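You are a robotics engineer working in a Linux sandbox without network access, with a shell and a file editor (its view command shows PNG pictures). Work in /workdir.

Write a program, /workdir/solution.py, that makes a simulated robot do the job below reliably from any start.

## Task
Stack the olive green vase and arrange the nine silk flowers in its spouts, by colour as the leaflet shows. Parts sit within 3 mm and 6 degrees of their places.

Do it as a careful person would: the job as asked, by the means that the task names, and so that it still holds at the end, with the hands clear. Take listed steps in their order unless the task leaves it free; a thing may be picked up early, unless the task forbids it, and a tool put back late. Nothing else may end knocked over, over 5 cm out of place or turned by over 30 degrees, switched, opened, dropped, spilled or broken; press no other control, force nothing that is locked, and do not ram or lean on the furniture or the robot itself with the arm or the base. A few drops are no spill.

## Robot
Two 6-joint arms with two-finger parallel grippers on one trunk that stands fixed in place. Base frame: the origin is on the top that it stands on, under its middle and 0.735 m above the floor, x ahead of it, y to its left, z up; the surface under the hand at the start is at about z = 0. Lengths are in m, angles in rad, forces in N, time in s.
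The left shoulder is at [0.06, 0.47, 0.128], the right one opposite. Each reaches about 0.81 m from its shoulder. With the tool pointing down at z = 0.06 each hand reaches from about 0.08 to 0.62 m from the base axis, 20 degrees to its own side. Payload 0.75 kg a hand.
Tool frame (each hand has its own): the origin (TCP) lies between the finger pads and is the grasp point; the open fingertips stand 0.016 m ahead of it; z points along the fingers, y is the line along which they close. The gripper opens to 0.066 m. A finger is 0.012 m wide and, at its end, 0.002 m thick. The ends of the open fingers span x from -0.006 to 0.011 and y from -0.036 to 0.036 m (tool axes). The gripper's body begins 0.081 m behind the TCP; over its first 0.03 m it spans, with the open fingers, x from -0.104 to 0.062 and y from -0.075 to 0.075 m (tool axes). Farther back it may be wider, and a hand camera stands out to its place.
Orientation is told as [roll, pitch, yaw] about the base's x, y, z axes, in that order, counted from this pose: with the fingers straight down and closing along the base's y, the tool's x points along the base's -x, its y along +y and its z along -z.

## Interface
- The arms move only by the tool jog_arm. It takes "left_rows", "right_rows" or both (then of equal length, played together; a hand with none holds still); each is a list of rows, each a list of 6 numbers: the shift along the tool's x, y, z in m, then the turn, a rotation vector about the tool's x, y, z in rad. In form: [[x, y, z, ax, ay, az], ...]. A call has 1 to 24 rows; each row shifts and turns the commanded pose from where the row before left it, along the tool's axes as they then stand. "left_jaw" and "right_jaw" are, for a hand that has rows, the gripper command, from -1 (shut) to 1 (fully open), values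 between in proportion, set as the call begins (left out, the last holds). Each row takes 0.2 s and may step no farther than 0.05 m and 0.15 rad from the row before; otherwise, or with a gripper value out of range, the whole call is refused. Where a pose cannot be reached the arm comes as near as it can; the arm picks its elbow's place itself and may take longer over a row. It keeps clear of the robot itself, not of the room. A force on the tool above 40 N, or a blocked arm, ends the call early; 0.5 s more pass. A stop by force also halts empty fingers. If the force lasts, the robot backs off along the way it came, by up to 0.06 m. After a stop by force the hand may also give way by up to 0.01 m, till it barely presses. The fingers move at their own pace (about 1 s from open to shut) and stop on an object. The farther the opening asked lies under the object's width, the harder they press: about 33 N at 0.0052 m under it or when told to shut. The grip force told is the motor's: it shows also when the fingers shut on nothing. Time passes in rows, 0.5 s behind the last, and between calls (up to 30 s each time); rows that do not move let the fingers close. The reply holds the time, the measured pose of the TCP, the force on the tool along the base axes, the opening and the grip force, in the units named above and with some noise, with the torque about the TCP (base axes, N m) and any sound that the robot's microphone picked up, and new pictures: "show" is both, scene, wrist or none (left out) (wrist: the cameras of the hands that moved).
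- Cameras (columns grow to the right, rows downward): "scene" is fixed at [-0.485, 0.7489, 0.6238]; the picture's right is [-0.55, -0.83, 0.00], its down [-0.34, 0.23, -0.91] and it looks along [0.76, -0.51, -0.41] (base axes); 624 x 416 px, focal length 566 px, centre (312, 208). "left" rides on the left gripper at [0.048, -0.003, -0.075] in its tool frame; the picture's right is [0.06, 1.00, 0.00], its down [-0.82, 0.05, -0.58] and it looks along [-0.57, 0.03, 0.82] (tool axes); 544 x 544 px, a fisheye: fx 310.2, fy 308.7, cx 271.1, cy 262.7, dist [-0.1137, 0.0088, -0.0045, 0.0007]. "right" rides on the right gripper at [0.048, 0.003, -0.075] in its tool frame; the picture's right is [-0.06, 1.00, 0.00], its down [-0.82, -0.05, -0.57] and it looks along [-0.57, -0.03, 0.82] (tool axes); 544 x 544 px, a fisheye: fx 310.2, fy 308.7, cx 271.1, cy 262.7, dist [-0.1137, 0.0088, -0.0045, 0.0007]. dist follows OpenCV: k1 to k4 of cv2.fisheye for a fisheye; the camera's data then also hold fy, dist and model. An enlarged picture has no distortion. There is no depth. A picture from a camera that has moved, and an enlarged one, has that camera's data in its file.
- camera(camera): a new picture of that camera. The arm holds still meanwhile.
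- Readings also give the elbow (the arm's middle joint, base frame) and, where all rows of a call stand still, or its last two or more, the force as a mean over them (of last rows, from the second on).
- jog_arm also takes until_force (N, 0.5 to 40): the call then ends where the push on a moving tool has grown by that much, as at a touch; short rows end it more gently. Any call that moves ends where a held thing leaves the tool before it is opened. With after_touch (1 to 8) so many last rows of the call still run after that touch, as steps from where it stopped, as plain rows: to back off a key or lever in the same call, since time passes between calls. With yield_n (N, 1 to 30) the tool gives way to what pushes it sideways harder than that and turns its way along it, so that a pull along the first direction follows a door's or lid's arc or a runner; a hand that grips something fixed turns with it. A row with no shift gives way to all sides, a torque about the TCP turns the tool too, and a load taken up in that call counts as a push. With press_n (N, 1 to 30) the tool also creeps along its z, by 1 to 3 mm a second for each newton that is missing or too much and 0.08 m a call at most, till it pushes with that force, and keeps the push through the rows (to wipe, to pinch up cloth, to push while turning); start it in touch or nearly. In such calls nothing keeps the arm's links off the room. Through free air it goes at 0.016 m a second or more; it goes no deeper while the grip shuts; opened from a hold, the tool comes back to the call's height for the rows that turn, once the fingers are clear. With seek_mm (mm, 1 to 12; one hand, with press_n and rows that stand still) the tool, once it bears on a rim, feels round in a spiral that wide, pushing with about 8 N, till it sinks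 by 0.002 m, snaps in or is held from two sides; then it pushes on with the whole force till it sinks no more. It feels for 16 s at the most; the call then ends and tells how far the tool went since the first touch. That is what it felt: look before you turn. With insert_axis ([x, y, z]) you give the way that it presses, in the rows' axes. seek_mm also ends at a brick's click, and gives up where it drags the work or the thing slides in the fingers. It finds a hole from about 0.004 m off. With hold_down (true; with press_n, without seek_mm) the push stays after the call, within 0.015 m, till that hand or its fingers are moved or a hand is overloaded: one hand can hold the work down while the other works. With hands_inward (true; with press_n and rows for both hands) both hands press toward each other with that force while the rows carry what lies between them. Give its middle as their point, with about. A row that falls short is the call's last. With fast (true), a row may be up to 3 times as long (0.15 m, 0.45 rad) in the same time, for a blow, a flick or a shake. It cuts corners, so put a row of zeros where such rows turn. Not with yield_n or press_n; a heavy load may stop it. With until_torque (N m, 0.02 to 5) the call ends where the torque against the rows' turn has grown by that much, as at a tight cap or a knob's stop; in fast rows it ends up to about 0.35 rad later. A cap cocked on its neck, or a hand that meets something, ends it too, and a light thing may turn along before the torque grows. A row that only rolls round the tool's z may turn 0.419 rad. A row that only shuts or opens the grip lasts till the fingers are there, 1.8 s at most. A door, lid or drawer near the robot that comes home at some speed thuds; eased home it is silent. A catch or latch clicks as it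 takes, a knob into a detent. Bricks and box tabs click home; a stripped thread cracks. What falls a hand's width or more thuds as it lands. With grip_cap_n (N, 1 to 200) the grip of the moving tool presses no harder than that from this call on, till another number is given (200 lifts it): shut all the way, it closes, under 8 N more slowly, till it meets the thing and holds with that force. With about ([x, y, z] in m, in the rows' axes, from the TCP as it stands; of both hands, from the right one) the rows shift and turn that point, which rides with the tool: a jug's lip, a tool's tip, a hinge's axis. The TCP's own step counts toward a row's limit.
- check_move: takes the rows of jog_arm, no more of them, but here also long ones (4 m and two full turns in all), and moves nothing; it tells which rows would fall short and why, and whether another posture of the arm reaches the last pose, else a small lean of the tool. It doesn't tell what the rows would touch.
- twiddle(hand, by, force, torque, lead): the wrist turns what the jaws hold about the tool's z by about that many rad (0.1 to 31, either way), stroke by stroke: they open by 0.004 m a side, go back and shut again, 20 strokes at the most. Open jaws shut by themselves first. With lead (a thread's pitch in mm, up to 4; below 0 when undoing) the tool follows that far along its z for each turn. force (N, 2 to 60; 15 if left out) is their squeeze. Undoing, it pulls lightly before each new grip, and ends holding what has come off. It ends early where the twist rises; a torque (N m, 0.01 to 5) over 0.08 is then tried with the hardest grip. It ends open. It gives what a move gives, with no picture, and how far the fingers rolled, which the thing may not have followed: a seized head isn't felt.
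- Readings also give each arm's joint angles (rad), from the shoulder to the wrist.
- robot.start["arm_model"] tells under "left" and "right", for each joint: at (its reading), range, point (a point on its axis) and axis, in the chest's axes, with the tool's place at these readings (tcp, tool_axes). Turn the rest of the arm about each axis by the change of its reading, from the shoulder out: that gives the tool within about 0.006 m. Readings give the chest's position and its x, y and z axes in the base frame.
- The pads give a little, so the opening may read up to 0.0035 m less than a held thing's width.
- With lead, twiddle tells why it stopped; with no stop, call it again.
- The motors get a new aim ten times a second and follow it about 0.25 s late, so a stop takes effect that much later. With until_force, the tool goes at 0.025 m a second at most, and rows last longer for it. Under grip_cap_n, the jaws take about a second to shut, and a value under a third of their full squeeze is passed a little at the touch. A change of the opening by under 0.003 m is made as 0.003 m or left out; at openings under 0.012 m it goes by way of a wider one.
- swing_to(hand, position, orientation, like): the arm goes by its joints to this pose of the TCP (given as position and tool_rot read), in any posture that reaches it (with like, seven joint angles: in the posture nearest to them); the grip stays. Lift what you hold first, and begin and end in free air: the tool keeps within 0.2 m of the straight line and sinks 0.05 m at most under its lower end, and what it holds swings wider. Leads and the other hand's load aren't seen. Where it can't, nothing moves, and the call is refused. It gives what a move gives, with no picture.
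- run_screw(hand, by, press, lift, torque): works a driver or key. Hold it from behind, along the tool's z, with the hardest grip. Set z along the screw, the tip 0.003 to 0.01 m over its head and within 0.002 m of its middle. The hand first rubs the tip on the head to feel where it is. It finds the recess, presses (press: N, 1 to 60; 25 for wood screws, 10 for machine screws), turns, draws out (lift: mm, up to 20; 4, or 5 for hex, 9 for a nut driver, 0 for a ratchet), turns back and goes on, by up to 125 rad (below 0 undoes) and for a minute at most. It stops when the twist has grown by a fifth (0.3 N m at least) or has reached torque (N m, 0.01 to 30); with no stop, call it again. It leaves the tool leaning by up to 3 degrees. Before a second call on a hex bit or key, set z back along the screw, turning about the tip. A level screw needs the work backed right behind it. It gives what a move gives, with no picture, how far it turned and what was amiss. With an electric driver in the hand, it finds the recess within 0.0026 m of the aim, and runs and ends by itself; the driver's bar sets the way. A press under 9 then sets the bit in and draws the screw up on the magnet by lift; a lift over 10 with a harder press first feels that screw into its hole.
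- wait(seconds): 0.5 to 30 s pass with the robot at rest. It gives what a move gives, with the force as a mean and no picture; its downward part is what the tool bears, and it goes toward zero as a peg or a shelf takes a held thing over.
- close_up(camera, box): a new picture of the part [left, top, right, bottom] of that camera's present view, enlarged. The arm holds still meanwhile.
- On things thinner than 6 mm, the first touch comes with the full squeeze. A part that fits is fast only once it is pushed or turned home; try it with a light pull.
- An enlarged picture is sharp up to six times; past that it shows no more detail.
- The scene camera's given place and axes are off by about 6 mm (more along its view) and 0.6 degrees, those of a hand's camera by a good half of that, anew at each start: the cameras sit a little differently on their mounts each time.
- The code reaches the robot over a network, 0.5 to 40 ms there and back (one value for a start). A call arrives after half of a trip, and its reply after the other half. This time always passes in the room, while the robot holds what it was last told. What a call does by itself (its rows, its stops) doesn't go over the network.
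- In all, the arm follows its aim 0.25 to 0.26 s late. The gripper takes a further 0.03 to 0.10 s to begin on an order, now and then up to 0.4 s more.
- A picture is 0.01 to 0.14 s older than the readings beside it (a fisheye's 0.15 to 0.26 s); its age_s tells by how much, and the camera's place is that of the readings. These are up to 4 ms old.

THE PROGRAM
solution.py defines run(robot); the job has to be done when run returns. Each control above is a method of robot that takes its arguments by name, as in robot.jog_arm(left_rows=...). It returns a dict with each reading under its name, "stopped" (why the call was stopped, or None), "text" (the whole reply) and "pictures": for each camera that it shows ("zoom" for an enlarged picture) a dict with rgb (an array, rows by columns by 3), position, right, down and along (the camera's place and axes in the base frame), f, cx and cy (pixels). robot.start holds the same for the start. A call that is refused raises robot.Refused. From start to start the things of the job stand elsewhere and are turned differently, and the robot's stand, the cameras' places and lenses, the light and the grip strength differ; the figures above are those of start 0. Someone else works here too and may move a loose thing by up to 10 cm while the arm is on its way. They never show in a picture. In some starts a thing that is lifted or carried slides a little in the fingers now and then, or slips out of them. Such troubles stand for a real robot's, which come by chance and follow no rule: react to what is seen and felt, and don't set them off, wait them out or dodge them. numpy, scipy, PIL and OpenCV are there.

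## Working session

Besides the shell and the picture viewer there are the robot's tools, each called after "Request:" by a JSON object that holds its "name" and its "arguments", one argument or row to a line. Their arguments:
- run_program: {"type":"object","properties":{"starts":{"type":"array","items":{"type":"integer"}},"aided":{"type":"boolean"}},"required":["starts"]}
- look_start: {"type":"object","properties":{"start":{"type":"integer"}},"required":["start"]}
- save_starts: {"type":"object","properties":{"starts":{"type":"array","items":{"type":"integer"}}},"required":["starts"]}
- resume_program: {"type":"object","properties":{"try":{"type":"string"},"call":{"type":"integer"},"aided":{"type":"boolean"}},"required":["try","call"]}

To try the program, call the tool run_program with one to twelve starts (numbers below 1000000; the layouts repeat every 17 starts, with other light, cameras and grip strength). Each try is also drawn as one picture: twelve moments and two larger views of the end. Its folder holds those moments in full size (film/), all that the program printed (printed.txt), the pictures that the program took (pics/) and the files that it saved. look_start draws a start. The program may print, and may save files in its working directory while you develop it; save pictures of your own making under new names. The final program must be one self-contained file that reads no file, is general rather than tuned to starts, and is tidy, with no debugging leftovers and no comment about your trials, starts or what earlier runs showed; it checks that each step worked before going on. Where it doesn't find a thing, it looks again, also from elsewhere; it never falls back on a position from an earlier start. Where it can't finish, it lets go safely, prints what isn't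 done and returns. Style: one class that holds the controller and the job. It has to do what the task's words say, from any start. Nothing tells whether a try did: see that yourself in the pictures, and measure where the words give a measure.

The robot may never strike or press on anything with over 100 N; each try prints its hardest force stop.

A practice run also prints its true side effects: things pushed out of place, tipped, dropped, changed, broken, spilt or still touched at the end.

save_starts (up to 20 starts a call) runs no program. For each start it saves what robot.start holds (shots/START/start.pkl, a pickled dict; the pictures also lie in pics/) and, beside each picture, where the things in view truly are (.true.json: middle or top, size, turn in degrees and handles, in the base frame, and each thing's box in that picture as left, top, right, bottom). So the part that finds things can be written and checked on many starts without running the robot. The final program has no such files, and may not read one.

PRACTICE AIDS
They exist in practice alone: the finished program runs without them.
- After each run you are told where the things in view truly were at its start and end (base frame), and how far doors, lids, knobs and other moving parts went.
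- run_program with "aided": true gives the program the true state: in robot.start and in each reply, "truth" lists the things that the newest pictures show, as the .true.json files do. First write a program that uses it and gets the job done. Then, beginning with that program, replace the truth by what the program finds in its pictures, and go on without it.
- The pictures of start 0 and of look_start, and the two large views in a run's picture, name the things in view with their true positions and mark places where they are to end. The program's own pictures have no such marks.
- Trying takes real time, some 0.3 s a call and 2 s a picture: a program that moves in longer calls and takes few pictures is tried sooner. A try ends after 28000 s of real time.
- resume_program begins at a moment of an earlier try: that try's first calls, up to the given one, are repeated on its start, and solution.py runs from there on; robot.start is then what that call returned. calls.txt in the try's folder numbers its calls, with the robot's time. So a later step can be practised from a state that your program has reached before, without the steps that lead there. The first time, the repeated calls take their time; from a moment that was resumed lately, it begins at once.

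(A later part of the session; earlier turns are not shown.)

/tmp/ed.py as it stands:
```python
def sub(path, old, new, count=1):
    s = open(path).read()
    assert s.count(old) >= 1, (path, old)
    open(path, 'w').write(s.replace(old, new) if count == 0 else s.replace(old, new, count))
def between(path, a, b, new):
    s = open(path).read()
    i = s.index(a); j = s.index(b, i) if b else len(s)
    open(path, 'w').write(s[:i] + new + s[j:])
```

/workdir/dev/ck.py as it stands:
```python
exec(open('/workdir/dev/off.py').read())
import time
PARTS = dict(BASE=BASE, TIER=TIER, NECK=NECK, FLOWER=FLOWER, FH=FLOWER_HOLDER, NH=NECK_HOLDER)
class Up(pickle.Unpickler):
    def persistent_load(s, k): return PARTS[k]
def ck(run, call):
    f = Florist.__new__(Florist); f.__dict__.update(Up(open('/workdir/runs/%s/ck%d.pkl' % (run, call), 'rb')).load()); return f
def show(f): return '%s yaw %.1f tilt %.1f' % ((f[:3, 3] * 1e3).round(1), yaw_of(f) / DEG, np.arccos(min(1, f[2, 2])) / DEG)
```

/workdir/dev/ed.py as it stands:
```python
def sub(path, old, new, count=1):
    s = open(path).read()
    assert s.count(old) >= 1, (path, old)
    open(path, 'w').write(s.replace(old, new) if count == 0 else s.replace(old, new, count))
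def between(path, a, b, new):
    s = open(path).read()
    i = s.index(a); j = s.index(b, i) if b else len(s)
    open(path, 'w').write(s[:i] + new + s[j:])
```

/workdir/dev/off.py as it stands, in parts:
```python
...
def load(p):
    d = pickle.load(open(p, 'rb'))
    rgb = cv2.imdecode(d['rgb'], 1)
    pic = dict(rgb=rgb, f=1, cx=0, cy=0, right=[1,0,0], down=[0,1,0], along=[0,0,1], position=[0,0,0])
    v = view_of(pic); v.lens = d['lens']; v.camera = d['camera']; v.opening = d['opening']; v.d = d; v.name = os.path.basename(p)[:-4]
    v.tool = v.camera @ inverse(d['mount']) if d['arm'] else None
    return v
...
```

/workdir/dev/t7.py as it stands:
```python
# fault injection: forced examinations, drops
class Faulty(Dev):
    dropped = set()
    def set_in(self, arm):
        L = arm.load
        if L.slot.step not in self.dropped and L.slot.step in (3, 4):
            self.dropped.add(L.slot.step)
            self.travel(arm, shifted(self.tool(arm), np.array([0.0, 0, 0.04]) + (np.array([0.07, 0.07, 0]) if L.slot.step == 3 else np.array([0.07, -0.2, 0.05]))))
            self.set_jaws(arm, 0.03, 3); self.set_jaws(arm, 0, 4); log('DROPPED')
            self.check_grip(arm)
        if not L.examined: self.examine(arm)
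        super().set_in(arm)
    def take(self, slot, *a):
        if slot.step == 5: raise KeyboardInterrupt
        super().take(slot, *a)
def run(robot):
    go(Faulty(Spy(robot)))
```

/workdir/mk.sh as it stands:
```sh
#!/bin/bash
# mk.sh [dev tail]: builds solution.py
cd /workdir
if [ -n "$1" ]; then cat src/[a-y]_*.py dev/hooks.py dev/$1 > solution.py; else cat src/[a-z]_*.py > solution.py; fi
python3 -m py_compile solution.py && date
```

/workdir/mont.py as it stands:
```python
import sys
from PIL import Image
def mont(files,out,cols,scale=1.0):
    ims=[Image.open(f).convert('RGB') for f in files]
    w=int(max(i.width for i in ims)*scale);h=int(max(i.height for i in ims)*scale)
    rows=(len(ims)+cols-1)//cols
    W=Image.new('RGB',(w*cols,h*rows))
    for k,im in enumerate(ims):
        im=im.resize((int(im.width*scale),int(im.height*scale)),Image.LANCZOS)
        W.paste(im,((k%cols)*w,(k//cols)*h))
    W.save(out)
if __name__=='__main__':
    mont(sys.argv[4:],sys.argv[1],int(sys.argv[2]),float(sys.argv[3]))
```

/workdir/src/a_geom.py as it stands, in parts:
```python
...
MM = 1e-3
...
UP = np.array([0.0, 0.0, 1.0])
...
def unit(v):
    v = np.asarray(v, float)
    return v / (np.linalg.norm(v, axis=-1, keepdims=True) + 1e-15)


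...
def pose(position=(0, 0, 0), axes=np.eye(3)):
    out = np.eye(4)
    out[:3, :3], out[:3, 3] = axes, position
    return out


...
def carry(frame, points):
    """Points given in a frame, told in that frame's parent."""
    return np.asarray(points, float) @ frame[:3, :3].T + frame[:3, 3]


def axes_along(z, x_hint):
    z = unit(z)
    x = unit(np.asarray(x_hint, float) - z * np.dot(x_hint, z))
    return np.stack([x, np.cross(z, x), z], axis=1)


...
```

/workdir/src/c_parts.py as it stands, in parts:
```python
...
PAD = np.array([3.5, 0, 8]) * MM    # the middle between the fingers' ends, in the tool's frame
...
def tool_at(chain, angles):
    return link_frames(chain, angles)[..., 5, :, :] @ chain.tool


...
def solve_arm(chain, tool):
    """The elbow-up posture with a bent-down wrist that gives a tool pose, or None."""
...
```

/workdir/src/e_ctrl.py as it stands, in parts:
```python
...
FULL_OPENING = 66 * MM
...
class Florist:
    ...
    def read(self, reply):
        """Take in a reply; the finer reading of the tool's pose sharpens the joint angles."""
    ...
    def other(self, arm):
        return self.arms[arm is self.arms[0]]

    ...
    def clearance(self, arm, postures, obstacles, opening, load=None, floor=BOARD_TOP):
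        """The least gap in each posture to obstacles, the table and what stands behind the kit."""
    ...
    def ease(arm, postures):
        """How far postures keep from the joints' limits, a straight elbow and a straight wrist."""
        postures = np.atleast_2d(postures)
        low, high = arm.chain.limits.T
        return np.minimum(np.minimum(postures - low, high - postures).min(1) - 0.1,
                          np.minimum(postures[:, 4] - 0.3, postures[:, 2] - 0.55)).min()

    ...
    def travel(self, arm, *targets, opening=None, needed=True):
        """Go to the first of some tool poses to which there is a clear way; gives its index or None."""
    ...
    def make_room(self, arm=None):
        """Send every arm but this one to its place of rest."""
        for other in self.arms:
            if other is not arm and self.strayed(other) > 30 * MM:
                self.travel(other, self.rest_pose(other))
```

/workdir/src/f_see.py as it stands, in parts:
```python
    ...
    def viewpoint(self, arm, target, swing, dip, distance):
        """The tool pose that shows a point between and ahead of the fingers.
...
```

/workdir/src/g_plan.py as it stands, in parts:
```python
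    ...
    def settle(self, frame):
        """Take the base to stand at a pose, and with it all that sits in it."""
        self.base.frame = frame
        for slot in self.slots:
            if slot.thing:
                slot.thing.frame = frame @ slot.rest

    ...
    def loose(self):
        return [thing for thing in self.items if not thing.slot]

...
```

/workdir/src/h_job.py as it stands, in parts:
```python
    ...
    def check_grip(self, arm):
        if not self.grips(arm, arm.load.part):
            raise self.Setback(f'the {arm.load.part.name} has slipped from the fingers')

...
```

Request:
{"name": "run_program", "arguments": {
  "starts": [36,37],
  "aided": true
}}

```text
start 36: the program ran to its end; ended at 269 s after 192 calls; force stops 0; side effects: none; picture: runs/028_start36/film.png
truly, at the start (base frame, m): vase tier middle [0.186, 0.137, 0.057], turned -78.0 degrees; vase neck middle [0.254, -0.206, 0.047], turned -78.0 degrees; silk marigold middle [0.344, 0.309, 0.067], turned -78.0 degrees; silk marigold middle [0.362, -0.229, 0.067], turned -78.0 degrees; silk marigold middle [0.292, -0.336, 0.067], turned -78.0 degrees; silk marigold middle [0.281, 0.198, 0.067], turned -78.0 degrees; silk daisy middle [0.458, -0.301, 0.067], turned -78.0 degrees; silk daisy middle [0.158, 0.269, 0.067], turned -78.0 degrees; silk daisy middle [0.251, 0.289, 0.067], turned -78.0 degrees; silk daisy middle [0.458, -0.205, 0.067], turned -78.0 degrees; silk marigold middle [0.373, 0.218, 0.067], turned -78.0 degrees; spouted vase middle [0.252, -0.028, 0.059], turned -78.0 degrees; flower kit board middle [0.335, -0.01, 0.02], turned -78.0 degrees
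truly, at the end (base frame, m): vase tier middle [0.185, 0.141, 0.057], turned -78.0 degrees; vase neck middle [0.254, -0.206, 0.047], turned -78.0 degrees; silk marigold middle [0.344, 0.309, 0.067], turned -78.0 degrees; silk marigold middle [0.362, -0.229, 0.067], turned -78.0 degrees; silk marigold middle [0.292, -0.336, 0.067], turned -78.0 degrees; silk marigold middle [0.281, 0.198, 0.067], turned -78.0 degrees; silk daisy middle [0.458, -0.301, 0.067], turned -78.0 degrees; silk daisy middle [0.158, 0.269, 0.067], turned -78.0 degrees; silk daisy middle [0.251, 0.289, 0.067], turned -78.0 degrees; silk daisy middle [0.458, -0.205, 0.067], turned -78.0 degrees; silk marigold middle [0.373, 0.218, 0.067], turned -78.0 degrees; spouted vase middle [0.252, -0.028, 0.059], turned -78.0 degrees; colour fan deck middle [0.25, -0.625, 0.009], turned -4.0 degrees; leaflet middle [0.587, 0.489, 0.133], turned -95.0 degrees; flower kit board middle [0.335, -0.01, 0.02], turned -78.0 degrees
Setback: the left arm finds no clear way
Setback: the left arm finds no clear way
Setback: the left arm finds no clear way
Setback: the left arm finds no clear way
Setback: the left arm finds no clear way
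Setback: the left arm finds no clear way
Setback: the left arm finds no clear way
Setback: the left arm finds no clear way
Setback: the left arm stopped in row 2 (left hand): the held thing left the tool; the commanded pose is now the measured one
Setback: the left arm finds no clear way
Setback: the left arm finds no clear way
Setback: the left arm finds no clear way
Not done: the vase tier (step 2), the vase neck (step 3), orange flower (step 4), white flower (step 5), white flower (step 5), white flower (step 5), white flower (step 5), yellow flower (step 6), orange flower (step 6), yellow flower (step 6), orange flower (step 6)

start 37: the program ran to its end; ended at 247 s after 173 calls; force stops 0; side effects: none; picture: runs/028_start37/film.png
truly, at the start (base frame, m): vase tier middle [0.186, 0.137, 0.057], turned -78.0 degrees; vase neck middle [0.254, -0.206, 0.047], turned -78.0 degrees; silk marigold middle [0.344, 0.309, 0.067], turned -78.0 degrees; silk marigold middle [0.362, -0.229, 0.067], turned -78.0 degrees; silk marigold middle [0.292, -0.336, 0.067], turned -78.0 degrees; silk marigold middle [0.281, 0.198, 0.067], turned -78.0 degrees; silk daisy middle [0.458, -0.301, 0.067], turned -78.0 degrees; silk daisy middle [0.158, 0.269, 0.067], turned -78.0 degrees; silk daisy middle [0.251, 0.289, 0.067], turned -78.0 degrees; silk daisy middle [0.458, -0.205, 0.067], turned -78.0 degrees; silk marigold middle [0.373, 0.218, 0.067], turned -78.0 degrees; spouted vase middle [0.252, -0.028, 0.059], turned -78.0 degrees; flower kit board middle [0.335, -0.01, 0.02], turned -78.0 degrees; leaflet middle [0.566, 0.431, 0.133], turned -84.0 degrees
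truly, at the end (base frame, m): vase tier middle [0.186, 0.136, 0.057], turned -79.0 degrees; vase neck middle [0.254, -0.206, 0.047], turned -78.0 degrees; silk marigold middle [0.344, 0.309, 0.067], turned -78.0 degrees; silk marigold middle [0.362, -0.229, 0.067], turned -78.0 degrees; silk marigold middle [0.292, -0.336, 0.067], turned -78.0 degrees; silk marigold middle [0.281, 0.198, 0.067], turned -78.0 degrees; silk daisy middle [0.458, -0.301, 0.067], turned -78.0 degrees; silk daisy middle [0.158, 0.269, 0.067], turned -78.0 degrees; silk daisy middle [0.251, 0.289, 0.067], turned -78.0 degrees; silk daisy middle [0.458, -0.205, 0.067], turned -78.0 degrees; silk marigold middle [0.373, 0.218, 0.067], turned -78.0 degrees; leaflet middle [0.566, 0.431, 0.133], turned -84.0 degrees; spouted vase middle [0.252, -0.028, 0.059], turned -78.0 degrees; colour fan deck middle [0.25, -0.625, 0.009], turned -4.0 degrees; flower kit board middle [0.335, -0.01, 0.02], turned -78.0 degrees
Setback: the left arm finds no clear way
Setback: the left arm finds no clear way
Setback: the left arm finds no clear way
Setback: the left arm finds no clear way
Setback: the left arm finds no clear way
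Setback: the left arm finds no clear way
Setback: the left arm finds no clear way
Setback: the left arm finds no clear way
Setback: the left arm finds no clear way
Setback: the left arm finds no clear way
Setback: the left arm finds no clear way
Setback: the left arm finds no clear way
Not done: the vase tier (step 2), the vase neck (step 3), orange flower (step 4), white flower (step 5), white flower (step 5), white flower (step 5), white flower (step 5), yellow flower (step 6), orange flower (step 6), yellow flower (step 6), orange flower (step 6)
```

```bash
cd /workdir && cut -c1-220 runs/028_start36/log.txt | head -90
```

```text
  30   46s CAL [248.2 -30.6  10. ] yaw 11.8 tilt 0.0 [array([-0.6, -0.1,  0.2,  3.6, -0. , -1.7]), array([ 0.3, -0.5,  0.1, -0.3,  0.5,  4.5])] [0.92, 0.91]
  51   80s SURVEY False or[371, 216] or[342, 306] ti[186, 135] ye[278, 195] ne[251, -203] wh[455, -204] wh[456, -303] ye[358, -233] or[288, -338] wh[249, 285] wh[156, 266]
  51   80s CHOSE 2 left None slot [ 0.   0.  57.7] thing [185.8 134.8  10. ]
  53   83s   LOCATE [183.4 135.5  10.2] yaw 11.6 tilt 1.0 0.81/356 
  55   84s   LOCATE [183.1 135.3   9.8] yaw 11.7 tilt 1.1 0.77/426 
  60   87s   LOCATE [183.5 135.2   9.6] yaw 12.2 tilt 0.9 0.76/319 
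  66   92s   LOAD pad [0.2 0.  1.2] lean 9.6 side 0.1 -> pad [-0.4  0.2  0.4] lean 9.9 side 0.6 0.62/353 o31.3
  66   92s   EXAMINED pad [-0.4  0.2  0.4] lean 9.9 side 0.6 -> pad [-0.4  0.2  0.4] lean 9.9 side 0.6 0.62/353
  66   92s SETBACK the left arm finds no clear way 
  67   93s   EXAMINED pad [-0.4  0.2  0.4] lean 9.9 side 0.6 -> pad [-0.4  0.2  0.4] lean 9.9 side 0.6 0.62/353
  67   93s SETBACK the left arm finds no clear way 
  68   93s   EXAMINED pad [-0.4  0.2  0.4] lean 9.9 side 0.6 -> pad [-0.4  0.2  0.4] lean 9.9 side 0.6 0.62/353
  68   93s SETBACK the left arm finds no clear way 
  69   94s   EXAMINED pad [-0.4  0.2  0.4] lean 9.9 side 0.6 -> pad [-0.4  0.2  0.4] lean 9.9 side 0.6 0.62/353
  69   94s SETBACK the left arm finds no clear way 
  89  112s   FIND vase tier [185.2 134.2  10. ] yaw 12.0 tilt 0.0 0.83/376
  89  112s SURVEY True or[371, 216] or[342, 306] ye[278, 195] ne[251, -203] wh[455, -204] wh[456, -303] ye[358, -233] or[288, -338] wh[249, 285] wh[156, 266] ti[185, 134]
  89  112s CHOSE 2 left None slot [ 0.   0.  57.7] thing [185.2 134.2  10. ]
  91  115s   LOCATE [183.6 134.3  10.3] yaw 11.0 tilt 1.0 0.78/359 
  93  116s   LOCATE [184.1 134.6  10.2] yaw 11.2 tilt 1.0 0.74/459 
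  98  119s   LOCATE [184.2 134.9   9.2] yaw 11.4 tilt 1.1 0.73/328 
 104  125s   LOAD pad [0.4 0.  1.3] lean 6.4 side -0.1 -> pad [-0.   0.3  0.5] lean 6.2 side -0.6 0.66/363 o31.3
 104  125s   EXAMINED pad [-0.   0.3  0.5] lean 6.2 side -0.6 -> pad [-0.   0.3  0.5] lean 6.2 side -0.6 0.66/363
 104  125s SETBACK the left arm finds no clear way 
 105  126s   EXAMINED pad [-0.   0.3  0.5] lean 6.2 side -0.6 -> pad [-0.   0.3  0.5] lean 6.2 side -0.6 0.66/363
 105  126s SETBACK the left arm finds no clear way 
 106  126s   EXAMINED pad [-0.   0.3  0.5] lean 6.2 side -0.6 -> pad [-0.   0.3  0.5] lean 6.2 side -0.6 0.66/363
 106  126s SETBACK the left arm finds no clear way 
 107  127s   EXAMINED pad [-0.   0.3  0.5] lean 6.2 side -0.6 -> pad [-0.   0.3  0.5] lean 6.2 side -0.6 0.66/363
 107  127s SETBACK the left arm finds no clear way 
 127  147s   FIND vase tier [185.2 134.8  10. ] yaw 12.4 tilt 0.0 0.85/378
 127  147s SURVEY True or[371, 216] or[342, 306] ye[278, 195] ne[251, -203] wh[455, -204] wh[456, -303] ye[358, -233] or[288, -338] wh[249, 285] wh[156, 266] ti[185, 135]
 127  147s CHOSE 2 left None slot [ 0.   0.  57.7] thing [185.2 134.8  10. ]
 130  153s   LOCATE [184.6 133.   11.4] yaw 11.8 tilt 0.4 0.85/350 
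 132  155s   LOCATE [184.9 133.3  10.5] yaw 11.9 tilt 0.5 0.76/446 
 139  159s   LOCATE [184.3 133.7  10.3] yaw 11.9 tilt 0.4 0.78/311 
 144  164s STOPPED jog_arm stopped in row 2 (left hand): the held thing left the tool; the commanded pose is now the measured one
 145  165s SETBACK the left arm stopped in row 2 (left hand): the held thing left the tool; the commanded pose is now the measured one 
 156  176s   FIND vase tier [183.7 136.6  10. ] yaw 12.0 tilt 0.0 0.86/378
 156  176s SURVEY True or[371, 216] or[342, 306] ye[278, 195] ne[251, -203] wh[455, -204] wh[456, -303] ye[358, -233] or[288, -338] wh[249, 285] wh[156, 266] ti[184, 137]
 156  176s CHOSE 2 left None slot [ 0.   0.  57.7] thing [183.7 136.6  10. ]
 158  180s   LOCATE [179.8 135.2   9.7] yaw 11.4 tilt 1.0 0.76/358 
 160  182s   LOCATE [179.8 135.   10.1] yaw 11.5 tilt 1.1 0.72/441 
 165  184s   LOCATE [180.7 134.8   8.9] yaw 11.1 tilt 1.0 0.78/305 
 171  190s   LOAD pad [0.3 0.  1. ] lean 9.8 side -0.5 -> pad [ 0.4 -0.1  1.2] lean 10.0 side 0.3 0.64/348 o31.3
 171  190s   EXAMINED pad [ 0.4 -0.1  1.2] lean 10.0 side 0.3 -> pad [ 0.4 -0.1  1.2] lean 10.0 side 0.3 0.64/348
 171  190s SETBACK the left arm finds no clear way 
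 172  191s   EXAMINED pad [ 0.4 -0.1  1.2] lean 10.0 side 0.3 -> pad [ 0.4 -0.1  1.2] lean 10.0 side 0.3 0.64/348
 172  191s SETBACK the left arm finds no clear way 
 173  192s   EXAMINED pad [ 0.4 -0.1  1.2] lean 10.0 side 0.3 -> pad [ 0.4 -0.1  1.2] lean 10.0 side 0.3 0.64/348
 173  192s SETBACK the left arm finds no clear way 
 192  208s END 12 [2, 3, 4, 5, 5, 5, 5, 6, 6, 6, 6]
```

```bash
cd /workdir && sed -n 138,148p runs/028_start36/calls.txt | cut -c1-200; python3 - <<'E'
import pickle, numpy as np
np.set_printoptions(precision=1, suppress=True, linewidth=200)
exec(open('/workdir/dev/ck.py').read())
for s in pickle.load(open('runs/028_start36/sends.pkl','rb')):
    if 138 <= s['call'] <= 148: print(s['call'], s['t'], tool_at(s['chain'], s['angles'])[:3,3]*1e3, s['F'], s['opening'], s['text'][:200])
f = ck('028_start36', 66); arm = f.arms[0]; other = f.arms[1]
print(arm.chain.limits)
for x, y, z in ((0.33, 0.04, 0.33), (0.4, 0.1, 0.3), (0.3, 0.14, 0.33), (0.38, 0.0, 0.37)):
    spot = np.array([x, arm.side * y, z])
    viewer = f.viewpoint(other, spot, 0, 48, 0.22)
    sight = unit(spot - (viewer @ other.mount)[:3, 3])
    ahead = unit((spot - arm.chain.points[1]) * [1, 1, 0]) - 0.5 * UP
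    across = np.cross(sight, ahead)
    axes = axes_along(ahead - sight * (ahead @ sight), -across * np.sign(across[2]))
    print(np.round(solve_arm(arm.chain, pose(spot - axes @ PAD, axes)), 2).tolist(), solve_arm(other.chain, viewer), axes[:, 2])
E
```

```text
138 205.0 s jog_arm
139 205.0 s close_up
140 206.6 s jog_arm
141 207.7 s jog_arm
142 208.6 s jog_arm
143 209.5 s jog_arm
144 211.2 s jog_arm
145 211.9 s swing_to
146 212.6 s jog_arm
147 214.3 s jog_arm
148 215.4 s jog_arm
138 205.0 [188.3 136.   80.2] [-1.9, 6.3, -0.7] 0.0418 
140 206.6 [188.2 135.9  80.1] [-1.5, 6.2, 0.2] 0.0313 
141 207.7 [188.5 136.2  84. ] [0.3, 1.6, -6.0] 0.0313 
142 208.6 [188.3 136.7  93. ] [1.0, 1.1, -6.4] 0.0313 
143 209.5 [188.1 135.4 101. ] [-0.4, 0.0, -7.0] 0.0313 
145 211.9 [188.2 135.9 112.4] [0.2, -0.8, 1.9] 0.0 
146 212.6 [188.2 135.9 112.3] [-0.4, 0.1, 1.6] 0.0 
147 214.3 [188.1 136.  111.9] [-0.5, -0.5, 2.3] 0.0422 
148 215.4 [190.4 138.9 118.6] [-0.3, 0.9, -3.8] 0.0422 
[[-3.1  3.1]
 [-1.8  1.2]
 [ 0.   3.1]
 [-3.1  3.1]
 [-1.8  2.2]
 [-3.1  3.1]]
[0.99, -0.13, 1.74, 0.1, 0.39, 0.85] None [ 0.5 -0.8 -0.4]
[0.75, -0.14, 1.92, 0.94, 0.22, -0.08] None [ 0.6 -0.8 -0.3]
[0.92, -0.45, 2.03, 0.06, 0.45, 0.91] None [ 0.5 -0.7 -0.4]
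[0.93, 0.06, 1.43, 0.26, 0.47, 0.65] None [ 0.5 -0.8 -0.4]
```

```bash
cd /workdir && python3 - <<'E'
exec(open('/workdir/dev/ed.py').read())
p = 'src/h_job.py'
between(p, "    def show", "        self.check_grip(arm)\n        points", '''    def showings(self, arm):
        """Pairs of poses in which the other hand's camera sees the load from its side, the best first."""
        other, found = self.other(arm), []
        obstacles = self.obstacles(arm, other_arm=False)
        for x, y, z, dip in itertools.product((0.26, 0.33, 0.4), (-0.18, -0.09, 0, 0.09, 0.18),
                                              (0.2, 0.26, 0.33), (50, 40, 30)):
            spot = np.array([x, y, z])
            viewer = self.viewpoint(other, spot, 0, dip, 0.23)
            sight = unit(spot - (viewer @ other.mount)[:3, 3])
            ahead = unit((spot - arm.chain.points[1]) * [1, 1, 0]) - 0.8 * UP
            across = np.cross(sight, ahead)
            axes = axes_along(ahead - sight * (ahead @ sight), -across * np.sign(across[2]))
            tool = pose(spot - axes @ PAD, axes)
            gap = min(self.room(arm, tool, obstacles), self.room(other, viewer, obstacles))
            if gap > 25 * MM:
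                found.append((min(gap, 45 * MM) / MM + dip + self.dice.normal(), tool, viewer))
        return [entry[1:] for entry in sorted(found, key=lambda entry: -entry[0])]

    def show(self, arm):
        """Hold the load up before the other hand's camera; gives that camera's view."""
        other, poses = self.other(arm), self.showings(arm)[:3]
        self.make_room(arm)
        self.travel(other, poses[self.travel(arm, *(tool for tool, _ in poses))][1], opening=FULL_OPENING)
''')
p = 'src/e_ctrl.py'
between(p, "    def at_ease", "    @staticmethod\n    def spread_out", '''    def room(self, arm, tool, obstacles):
        """The clearance of an arm at a tool pose; none if its joints are not at ease there."""
        posture = solve_arm(arm.chain, tool)
        if posture is None or self.ease(arm, posture) < 0:
            return 0.0
        return self.clearance(arm, [posture], obstacles, arm.opening if arm.load else FULL_OPENING, arm.load)[0]

''')
p = 'src/f_see.py'
between(p, "        if arm.load or tool[2, 3] < 0.18", "        return self.travel(arm, tool, opening=FULL", '''        if arm.load or tool[2, 3] < 0.18 or self.room(arm, tool, self.obstacles(arm, other_arm=False)) < 20 * MM:
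            return False
        self.make_room(arm)
''')
E
cat > /tmp/p.py <<'E'
exec(open('/workdir/dev/ck.py').read())
f = ck('028_start36', 66); load_ = f.arms[0].load; f.arms[0].load = None
for full in (0, 1):
    if full:
        for s in f.slots:
            t = [t for t in f.loose() if t.part is s.part and t.colour == s.colour][0]; s.thing = t; t.slot = s
        f.settle(f.base.frame)
    for arm in f.arms:
        arm.load = load_
        t = time.time(); S = f.showings(arm); print(len(S), time.time() - t)
        for tool, viewer in S[:3]:
            keep = arm.angles; arm.angles = solve_arm(arm.chain, tool) - arm.offset
            print(carry(tool, PAD), np.round(solve_arm(arm.chain, tool), 2).tolist(), np.round(solve_arm(f.other(arm).chain, viewer), 2).tolist(), f.room(f.other(arm), viewer, f.obstacles(f.other(arm))))
            arm.angles = keep
        arm.load = None
E
python3 /tmp/p.py
```

```text
68 0.15780282020568848
[0.3 0.  0.3] [1.12, -0.06, 1.83, 0.28, 0.37, 0.8] [1.16, 0.16, 0.86, 0.0, 1.72, -0.0] 0.050370237747248685
[ 0.3 -0.1  0.3] [1.05, 0.3, 1.41, 0.54, 0.4, 0.43] [0.95, -0.02, 1.1, 0.0, 1.67, -0.01] 0.04786145797977282
[ 0.3 -0.1  0.3] [1.19, 0.21, 1.48, 0.24, 0.44, 0.83] [1.08, -0.15, 1.24, 0.0, 1.65, -0.01] 0.05010561112140622
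64 0.15708518028259277
[0.3 0.1 0.3] [1.19, 0.21, 1.48, 0.24, 0.44, 0.83] [1.08, -0.16, 1.25, 0.0, 1.66, -0.01] 0.05418633215254041
[0.3 0.1 0.3] [1.05, 0.3, 1.41, 0.54, 0.4, 0.43] [0.95, -0.03, 1.1, 0.0, 1.67, -0.01] 0.05194722260446628
[0.3 0.1 0.3] [1.19, 0.21, 1.25, 0.16, 0.67, 0.92] [1.08, 0.04, 0.72, 0.0, 1.98, -0.01] 0.05418535729844446
21 0.15665340423583984
[ 0.4 -0.1  0.3] [0.92, 0.42, 1.27, 0.82, 0.43, 0.08] [0.84, 0.15, 0.87, 0.0, 1.72, -0.0] 0.046733269008724106
[ 0.4 -0.1  0.3] [0.95, 0.47, 0.89, 0.35, 0.78, 0.44] [0.84, 0.05, 0.85, 0.0, 1.67, -0.01] 0.04702107379902388
[0.3 0.  0.3] [1.0, 0.05, 1.44, 0.16, 0.69, 0.69] [1.04, 0.2, 0.63, 0.0, 1.73, -0.0] 0.04829342915791706
21 0.15742874145507812
[0.3 0.2 0.3] [1.23, 0.6, 0.66, 0.16, 0.86, 0.91] [0.96, -0.24, 1.04, 0.0, 1.95, -0.01] 0.05338148175515695
[0.4 0.2 0.3] [0.99, 0.79, 0.65, 0.6, 0.63, 0.32] [0.7, -0.1, 1.18, 0.0, 1.66, -0.01] 0.050508736578351816
[0.3 0.1 0.3] [1.08, 0.34, 1.04, 0.16, 0.79, 0.7] [0.94, -0.13, 1.06, 0.0, 1.64, -0.01] 0.05219302502927944
```

```bash
cd /workdir && ./mk.sh t7.py
```

```text
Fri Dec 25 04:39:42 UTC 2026
```

Request:
{"name": "run_program", "arguments": {
  "starts": [36,37],
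  "aided": true
}}

```text
start 36: the program ran to its end; ended at 1631 s after 767 calls; force stops 0; side effects: none; picture: runs/029_start36/film.png
truly, at the start (base frame, m): vase tier middle [0.186, 0.137, 0.057], turned -78.0 degrees; vase neck middle [0.254, -0.206, 0.047], turned -78.0 degrees; silk marigold middle [0.344, 0.309, 0.067], turned -78.0 degrees; silk marigold middle [0.362, -0.229, 0.067], turned -78.0 degrees; silk marigold middle [0.292, -0.336, 0.067], turned -78.0 degrees; silk marigold middle [0.281, 0.198, 0.067], turned -78.0 degrees; silk daisy middle [0.458, -0.301, 0.067], turned -78.0 degrees; silk daisy middle [0.158, 0.269, 0.067], turned -78.0 degrees; silk daisy middle [0.251, 0.289, 0.067], turned -78.0 degrees; silk daisy middle [0.458, -0.205, 0.067], turned -78.0 degrees; silk marigold middle [0.373, 0.218, 0.067], turned -78.0 degrees; spouted vase middle [0.252, -0.028, 0.059], turned -78.0 degrees; flower kit board middle [0.335, -0.01, 0.02], turned -78.0 degrees
truly, at the end (base frame, m): vase tier middle [0.252, -0.028, 0.115], turned -78.0 degrees; vase neck middle [0.325, -0.138, 0.047], turned -78.0 degrees; silk marigold middle [0.344, 0.309, 0.067], turned -78.0 degrees; silk marigold middle [0.362, -0.229, 0.067], turned -78.0 degrees; silk marigold middle [0.292, -0.336, 0.067], turned -78.0 degrees; silk marigold middle [0.281, 0.198, 0.067], turned -78.0 degrees; silk daisy middle [0.458, -0.301, 0.067], turned -78.0 degrees; silk daisy middle [0.158, 0.269, 0.067], turned -78.0 degrees; silk daisy middle [0.251, 0.289, 0.067], turned -78.0 degrees; silk daisy middle [0.458, -0.205, 0.067], turned -78.0 degrees; silk marigold middle [0.373, 0.218, 0.067], turned -78.0 degrees; spouted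 vase middle [0.252, -0.028, 0.059], turned -78.0 degrees; colour fan deck middle [0.25, -0.625, 0.009], turned -4.0 degrees; leaflet middle [0.587, 0.489, 0.133], turned -95.0 degrees; flower kit board middle [0.335, -0.01, 0.02], turned -78.0 degrees
Setback: the vase neck has slipped from the fingers
Setback: not found: the vase neck
Setback: not found: the vase neck
Setback: not found: the vase neck
Setback: not found: the vase neck
Setback: not found: the vase neck
Setback: not found: the vase neck
Setback: not found: the vase neck
Setback: not found: the vase neck
Setback: not found: the vase neck
Setback: not found: the vase neck
Setback: not found: the vase neck
Not done: the vase neck (step 3), orange flower (step 4), white flower (step 5), white flower (step 5), white flower (step 5), white flower (step 5), yellow flower (step 6), orange flower (step 6), yellow flower (step 6), orange flower (step 6)

start 37: the program ran to its end; ended at 1485 s after 691 calls; force stops 0; side effects: none; picture: runs/029_start37/film.png
truly, at the start (base frame, m): vase tier middle [0.186, 0.137, 0.057], turned -78.0 degrees; vase neck middle [0.254, -0.206, 0.047], turned -78.0 degrees; silk marigold middle [0.344, 0.309, 0.067], turned -78.0 degrees; silk marigold middle [0.362, -0.229, 0.067], turned -78.0 degrees; silk marigold middle [0.292, -0.336, 0.067], turned -78.0 degrees; silk marigold middle [0.281, 0.198, 0.067], turned -78.0 degrees; silk daisy middle [0.458, -0.301, 0.067], turned -78.0 degrees; silk daisy middle [0.158, 0.269, 0.067], turned -78.0 degrees; silk daisy middle [0.251, 0.289, 0.067], turned -78.0 degrees; silk daisy middle [0.458, -0.205, 0.067], turned -78.0 degrees; silk marigold middle [0.373, 0.218, 0.067], turned -78.0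 degrees; spouted vase middle [0.252, -0.028, 0.059], turned -78.0 degrees; flower kit board middle [0.335, -0.01, 0.02], turned -78.0 degrees; leaflet middle [0.566, 0.431, 0.133], turned -84.0 degrees
truly, at the end (base frame, m): vase tier middle [0.253, -0.028, 0.115], turned -78.0 degrees; vase neck middle [0.325, -0.136, 0.047], turned -79.0 degrees; silk marigold middle [0.344, 0.309, 0.067], turned -78.0 degrees; silk marigold middle [0.362, -0.229, 0.067], turned -78.0 degrees; silk marigold middle [0.292, -0.336, 0.067], turned -78.0 degrees; silk marigold middle [0.281, 0.198, 0.067], turned -78.0 degrees; silk daisy middle [0.458, -0.301, 0.067], turned -78.0 degrees; silk daisy middle [0.158, 0.269, 0.067], turned -78.0 degrees; silk daisy middle [0.251, 0.289, 0.067], turned -78.0 degrees; silk daisy middle [0.458, -0.205, 0.067], turned -78.0 degrees; silk marigold middle [0.373, 0.218, 0.067], turned -78.0 degrees; leaflet middle [0.566, 0.431, 0.133], turned -84.0 degrees; spouted vase middle [0.252, -0.028, 0.059], turned -78.0 degrees; colour fan deck middle [0.25, -0.625, 0.009], turned -4.0 degrees; flower kit board middle [0.335, -0.01, 0.02], turned -78.0 degrees
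Setback: the vase neck has slipped from the fingers
Setback: the vase neck is not where it was
Setback: the vase neck is not where it was
Setback: the vase neck is not where it was
Setback: not found: the vase neck
Setback: the vase neck is not where it was
Setback: the vase neck is not where it was
Setback: not found: the vase neck
Setback: the vase neck is not where it was
Setback: not found: the vase neck
Setback: the vase neck is not where it was
Setback: the vase neck is not where it was
Not done: the vase neck (step 3), orange flower (step 4), white flower (step 5), white flower (step 5), white flower (step 5), white flower (step 5), yellow flower (step 6), orange flower (step 6), yellow flower (step 6), orange flower (step 6)
```

```bash
cd /workdir && for s in 36 37; do grep -v "LOCATE.*0.[0-9]*/[0-9]* $" runs/029_start$s/log.txt | cut -c1-200 | head -70; done
```

```text
  30   45s CAL [247.1 -29.8  10. ] yaw 12.0 tilt 0.0 [array([-0.5, -0.3,  0.4,  3.5, -0. , -1.4]), array([ 0.4, -0.4, -0. , -0.3,  0.5,  4.6])] [0.92, 0.91]
  53   84s SURVEY False or[370, 215] or[341, 307] ti[185, 135] ye[277, 197] ne[250, -200] wh[454, -205] wh[455, -300] ye[357, -230] or[288, -336] wh[248, 287] wh[158, 266]
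  53   84s CHOSE 2 left None slot [ 0.   0.  57.7] thing [184.7 135.2  10. ]
  68   99s   LOAD pad [-0.2  0.   0. ] lean 9.7 side -0.1 -> pad [-0.6  0.2 -0.9] lean 9.9 side 0.5 0.62/352 o31.3
  73  111s   SHOWN tier [269, -8, 254] z[184, 323] y-3 t55 [267.5 -50.7 224.3] yaw -3.6 tilt 54.8
  74  114s   EXAMINED pad [-0.6  0.2 -0.9] lean 9.9 side 0.5 -> pad [-1.5 -0.2 -2.1] lean 8.5 side -0.8 0.57/355
  79  126s   LOAD pad [-1.5 -0.2 -2.1] lean 8.5 side -0.8 -> pad [-0.9  0.4 -1.8] lean 8.6 side -0.8 0.69/353 o31.3
  80  127s   SIGHT [-1.4  1.6 39.7] yaw 0.7 tilt 1.0 0.93/121 tier [253, -26, 155] z[107, 204] y-78 t1
  86  131s   SIGHT [ 0.5  1.1 19.7] yaw 0.1 tilt 0.1 0.87/132 tier [253, -27, 135] z[87, 184] y-78 t1
  91  136s   SIGHT [ 0.8 -0.2 19.7] yaw 0.2 tilt 0.2 0.84/136 tier [252, -28, 135] z[86, 183] y-78 t1
  97  142s   LOWERED True [1.  0.  0.3] err [0. 0. 0.] F [1.7, -3.6, 8.1]
 104  147s   CHECK 2 left -0.1 0.87/335 0.73/366 tier [252, -28, 115] z[68, 163] y-78 t0
 104  147s CHOSE 3 right None slot [  0.    0.  114.1] thing [ 250.3 -200.1   10. ]
 122  166s   LOAD pad [-0.4  0.  -0.2] lean 14.3 side 0.2 -> pad [-1.2  0.3 -0.7] lean 14.1 side 0.6 0.81/266 o15.8
 125  170s DROPPED
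 125  170s SETBACK the vase neck has slipped from the fingers 
 129  175s   FIND vase neck False 0.97/37 0.51/47
 129  176s   FIND vase neck False 0.97/37 0.51/47 0.50/32
 132  181s   FIND vase neck False 0.35/236
 132  182s   FIND vase neck False 0.35/236
 136  190s   FIND vase neck False 0.56/134
 137  193s   FIND vase neck False 0.39/84
 139  197s   FIND vase neck False 0.97/30
 139  197s   FIND vase neck False 0.97/30
 141  202s   FIND vase neck False 0.95/38
 141  202s   FIND vase neck False 0.95/38
 143  207s   FIND vase neck False 0.89/37 0.49/47
 144  212s   FIND vase neck False 0.54/59
 146  217s   FIND vase neck False 0.86/28 0.43/23
 147  220s   FIND vase neck False 0.42/110
 151  227s   FIND vase neck False 0.97/36
 151  228s   FIND vase neck False 0.97/36
 154  234s   FIND vase neck False 0.36/239
 155  237s   FIND vase neck False 0.36/179
 157  244s   FIND vase neck False 0.92/36 0.52/23
 158  247s   FIND vase neck False 0.57/40
 160  252s   FIND vase neck False 0.84/38 0.45/58
 160  252s   FIND vase neck False 0.84/38 0.45/58 0.48/42
 163  259s   FIND vase neck False 0.71/38
 163  260s   FIND vase neck False 0.71/38
 166  266s   FIND vase neck False 0.52/273
 166  266s   FIND vase neck False 0.52/273
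 170  275s   FIND vase neck False 0.53/147
 170  275s   FIND vase neck False 0.53/147
 173  284s   FIND vase neck False 0.95/40 0.14/28
 173  285s   FIND vase neck False 0.95/40 0.14/28 0.29/14
 176  292s   FIND vase neck False 0.96/27
 176  292s   FIND vase neck False 0.96/27
 179  300s   FIND vase neck False 0.38/151
 180  302s   FIND vase neck False 0.39/109
 183  311s   FIND vase neck False 0.97/33 0.54/46
 183  312s   FIND vase neck False 0.97/33 0.54/46 0.44/27
 183  312s SURVEY True or[369, 217] or[340, 308] ye[277, 197] wh[454, -205] wh[455, -300] ye[357, -230] or[288, -336] wh[248, 287] wh[158, 266]
 183  312s SETBACK not found: the vase neck 
 186  322s   FIND vase neck False 0.57/132
 186  324s   FIND vase neck False 0.57/132
 188  330s   FIND vase neck False 0.97/29
 188  330s   FIND vase neck False 0.97/29
 191  339s   FIND vase neck False 0.92/36 0.41/56
 191  339s   FIND vase neck False 0.92/36 0.41/56 0.43/30
 194  347s   FIND vase neck False 0.38/245
 194  347s   FIND vase neck False 0.38/245
 196  352s   FIND vase neck False 0.97/29
 196  352s   FIND vase neck False 0.97/29
 198  357s   FIND vase neck False 0.93/41 0.52/50
 199  360s   FIND vase neck False 0.38/175
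 202  366s   FIND vase neck False 0.34/68
 203  369s   FIND vase neck False 0.65/43
 207  377s   FIND vase neck False 0.95/38
 207  377s   FIND vase neck False 0.95/38
  29   43s CAL [242.2 -28.1  10. ] yaw 11.9 tilt 0.0 [array([ 1.4,  0.8, -0.5, -3.1,  2.1, -2.2]), array([ 1.2,  1. , -0.7, -2.9,  2.9,  2.4])] [0.92, 0.99]
  51   81s SURVEY False or[368, 216] or[337, 308] ti[180, 136] ye[274, 197] ne[248, -209] wh[448, -203] wh[449, -299] ye[352, -230] or[283, -337] wh[151, 268] wh[244, 288]
  51   81s CHOSE 2 left None slot [ 0.   0.  57.7] thing [180.2 136.   10. ]
  67   96s   LOAD pad [0.8 0.  0.3] lean 10.0 side 0.1 -> pad [1.  0.2 0.3] lean 9.9 side 0.2 0.79/371 o31.1
  70  106s   SHOWN tier [272, -103, 252] z[183, 322] y-7 t54 [ 263.  -142.2  222.5] yaw -7.5 tilt 54.7
  71  109s   EXAMINED pad [1.  0.2 0.3] lean 9.9 side 0.2 -> pad [ 0.7 -0.2 -0.2] lean 9.2 side -1.2 0.54/370
  74  117s   LOAD pad [ 0.7 -0.2 -0.2] lean 9.2 side -1.2 -> pad [1.1 0.3 0.1] lean 9.6 side -0.7 0.76/370 o31.1
  75  118s   SIGHT [ 0.2  0.3 41.4] yaw -0.1 tilt 0.5 0.94/126 tier [253, -28, 158] z[110, 206] y-79 t1
  81  123s   SIGHT [-0.3 -0.5 18.6] yaw -0.2 tilt 0.0 0.85/131 tier [251, -28, 135] z[87, 183] y-79 t1
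  88  130s   LOWERED True [ 2.1  0.9 -0.8] err [0. 0. 0.] F [-0.5, -1.3, 12.1]
  95  135s   CHECK 2 left -0.8 0.85/350 0.78/368 tier [253, -28, 115] z[68, 163] y-78 t0
  95  135s CHOSE 3 right None slot [  0.    0.  114.1] thing [ 247.8 -208.6   10. ]
 113  154s   LOAD pad [0.5 0.  0.5] lean 14.2 side -0.1 -> pad [-0.6  0.2 -0.2] lean 13.8 side 0.1 0.79/266 o15.5
 116  158s DROPPED
 116  158s SETBACK the vase neck has slipped from the fingers 
 121  165s   FIND vase neck False 0.34/241
 122  168s   FIND vase neck False 0.51/59
 125  173s   FIND vase neck False 0.39/250
 126  175s   FIND vase neck False 0.29/176
 130  183s   FIND vase neck False 0.52/90
 130  185s   FIND vase neck False 0.52/90
 132  189s   FIND vase neck False 0.90/29
 132  190s   FIND vase neck False 0.90/29
 134  194s   FIND vase neck False 0.96/27
 134  194s   FIND vase neck False 0.96/27
 137  202s   FIND vase neck False 0.45/126
 138  206s   FIND vase neck False 0.38/123
 141  213s   FIND vase neck False 0.48/148
 141  213s   FIND vase neck False 0.48/148
 146  222s   FIND vase neck False 0.45/258
 146  223s   FIND vase neck False 0.45/258
 148  228s   FIND vase neck False 0.91/35 0.53/49
 149  231s   FIND vase neck False 0.39/178
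 152  239s   FIND vase neck False 0.37/76
 153  241s   FIND vase neck False 0.54/52
 156  247s   FIND vase neck False 0.35/274
 157  250s   FIND vase neck False 0.43/206
 160  257s   FIND vase neck False 0.33/284
 160  258s   FIND vase neck False 0.33/284
 162  263s   FIND vase neck False 0.89/35 0.50/56
 163  266s   FIND vase neck False 0.46/93
 167  274s   FIND vase neck False 0.48/140
 168  276s   FIND vase neck False 0.49/110
 172  287s   FIND vase neck [ 316.2 -137.2   10. ] yaw 51.6 tilt 0.0 0.81/73
 172  287s SURVEY True or[368, 216] or[335, 305] ye[272, 196] wh[448, -203] wh[449, -299] ye[352, -230] or[283, -335] wh[151, 266] wh[243, 286] ne[316, -137]
 172  287s CHOSE 3 right None slot [  0.    0.  114.1] thing [ 316.2 -137.2   10. ]
 175  296s SETBACK the vase neck is not where it was 
 178  303s   FIND vase neck False 0.34/264
 179  306s   FIND vase neck False 0.50/64
 182  313s   FIND vase neck False 0.40/239
 183  315s   FIND vase neck False 0.33/176
 187  327s   FIND vase neck False 0.53/169
 187  328s   FIND vase neck False 0.53/169
 189  335s   FIND vase neck False 0.96/26
 189  335s   FIND vase neck False 0.96/26
 191  341s   FIND vase neck False 0.93/27
 191  342s   FIND vase neck False 0.93/27
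 194  349s   FIND vase neck False 0.48/153
 194  351s   FIND vase neck False 0.48/153
 196  359s   FIND vase neck False 0.88/33 0.52/31
 197  362s   FIND vase neck False 0.47/109
 202  372s   FIND vase neck False 0.44/262
 202  373s   FIND vase neck False 0.44/262
 204  377s   FIND vase neck False 0.89/35 0.53/55
 205  380s   FIND vase neck False 0.38/177
 207  386s   FIND vase neck False 0.93/28 0.39/18
 208  389s   FIND vase neck False 0.57/53
 211  395s   FIND vase neck False 0.34/274
 211  395s   FIND vase neck False 0.34/274
 213  401s   FIND vase neck False 0.76/37
```

```bash
cd /workdir && python3 mont.py /tmp/m.png 3 0.8 runs/029_start36/v/007[34].jpg runs/029_start37/v/0070.jpg runs/029_start36/v/01{31,32,36}.jpg
```

```text
(no output)
```

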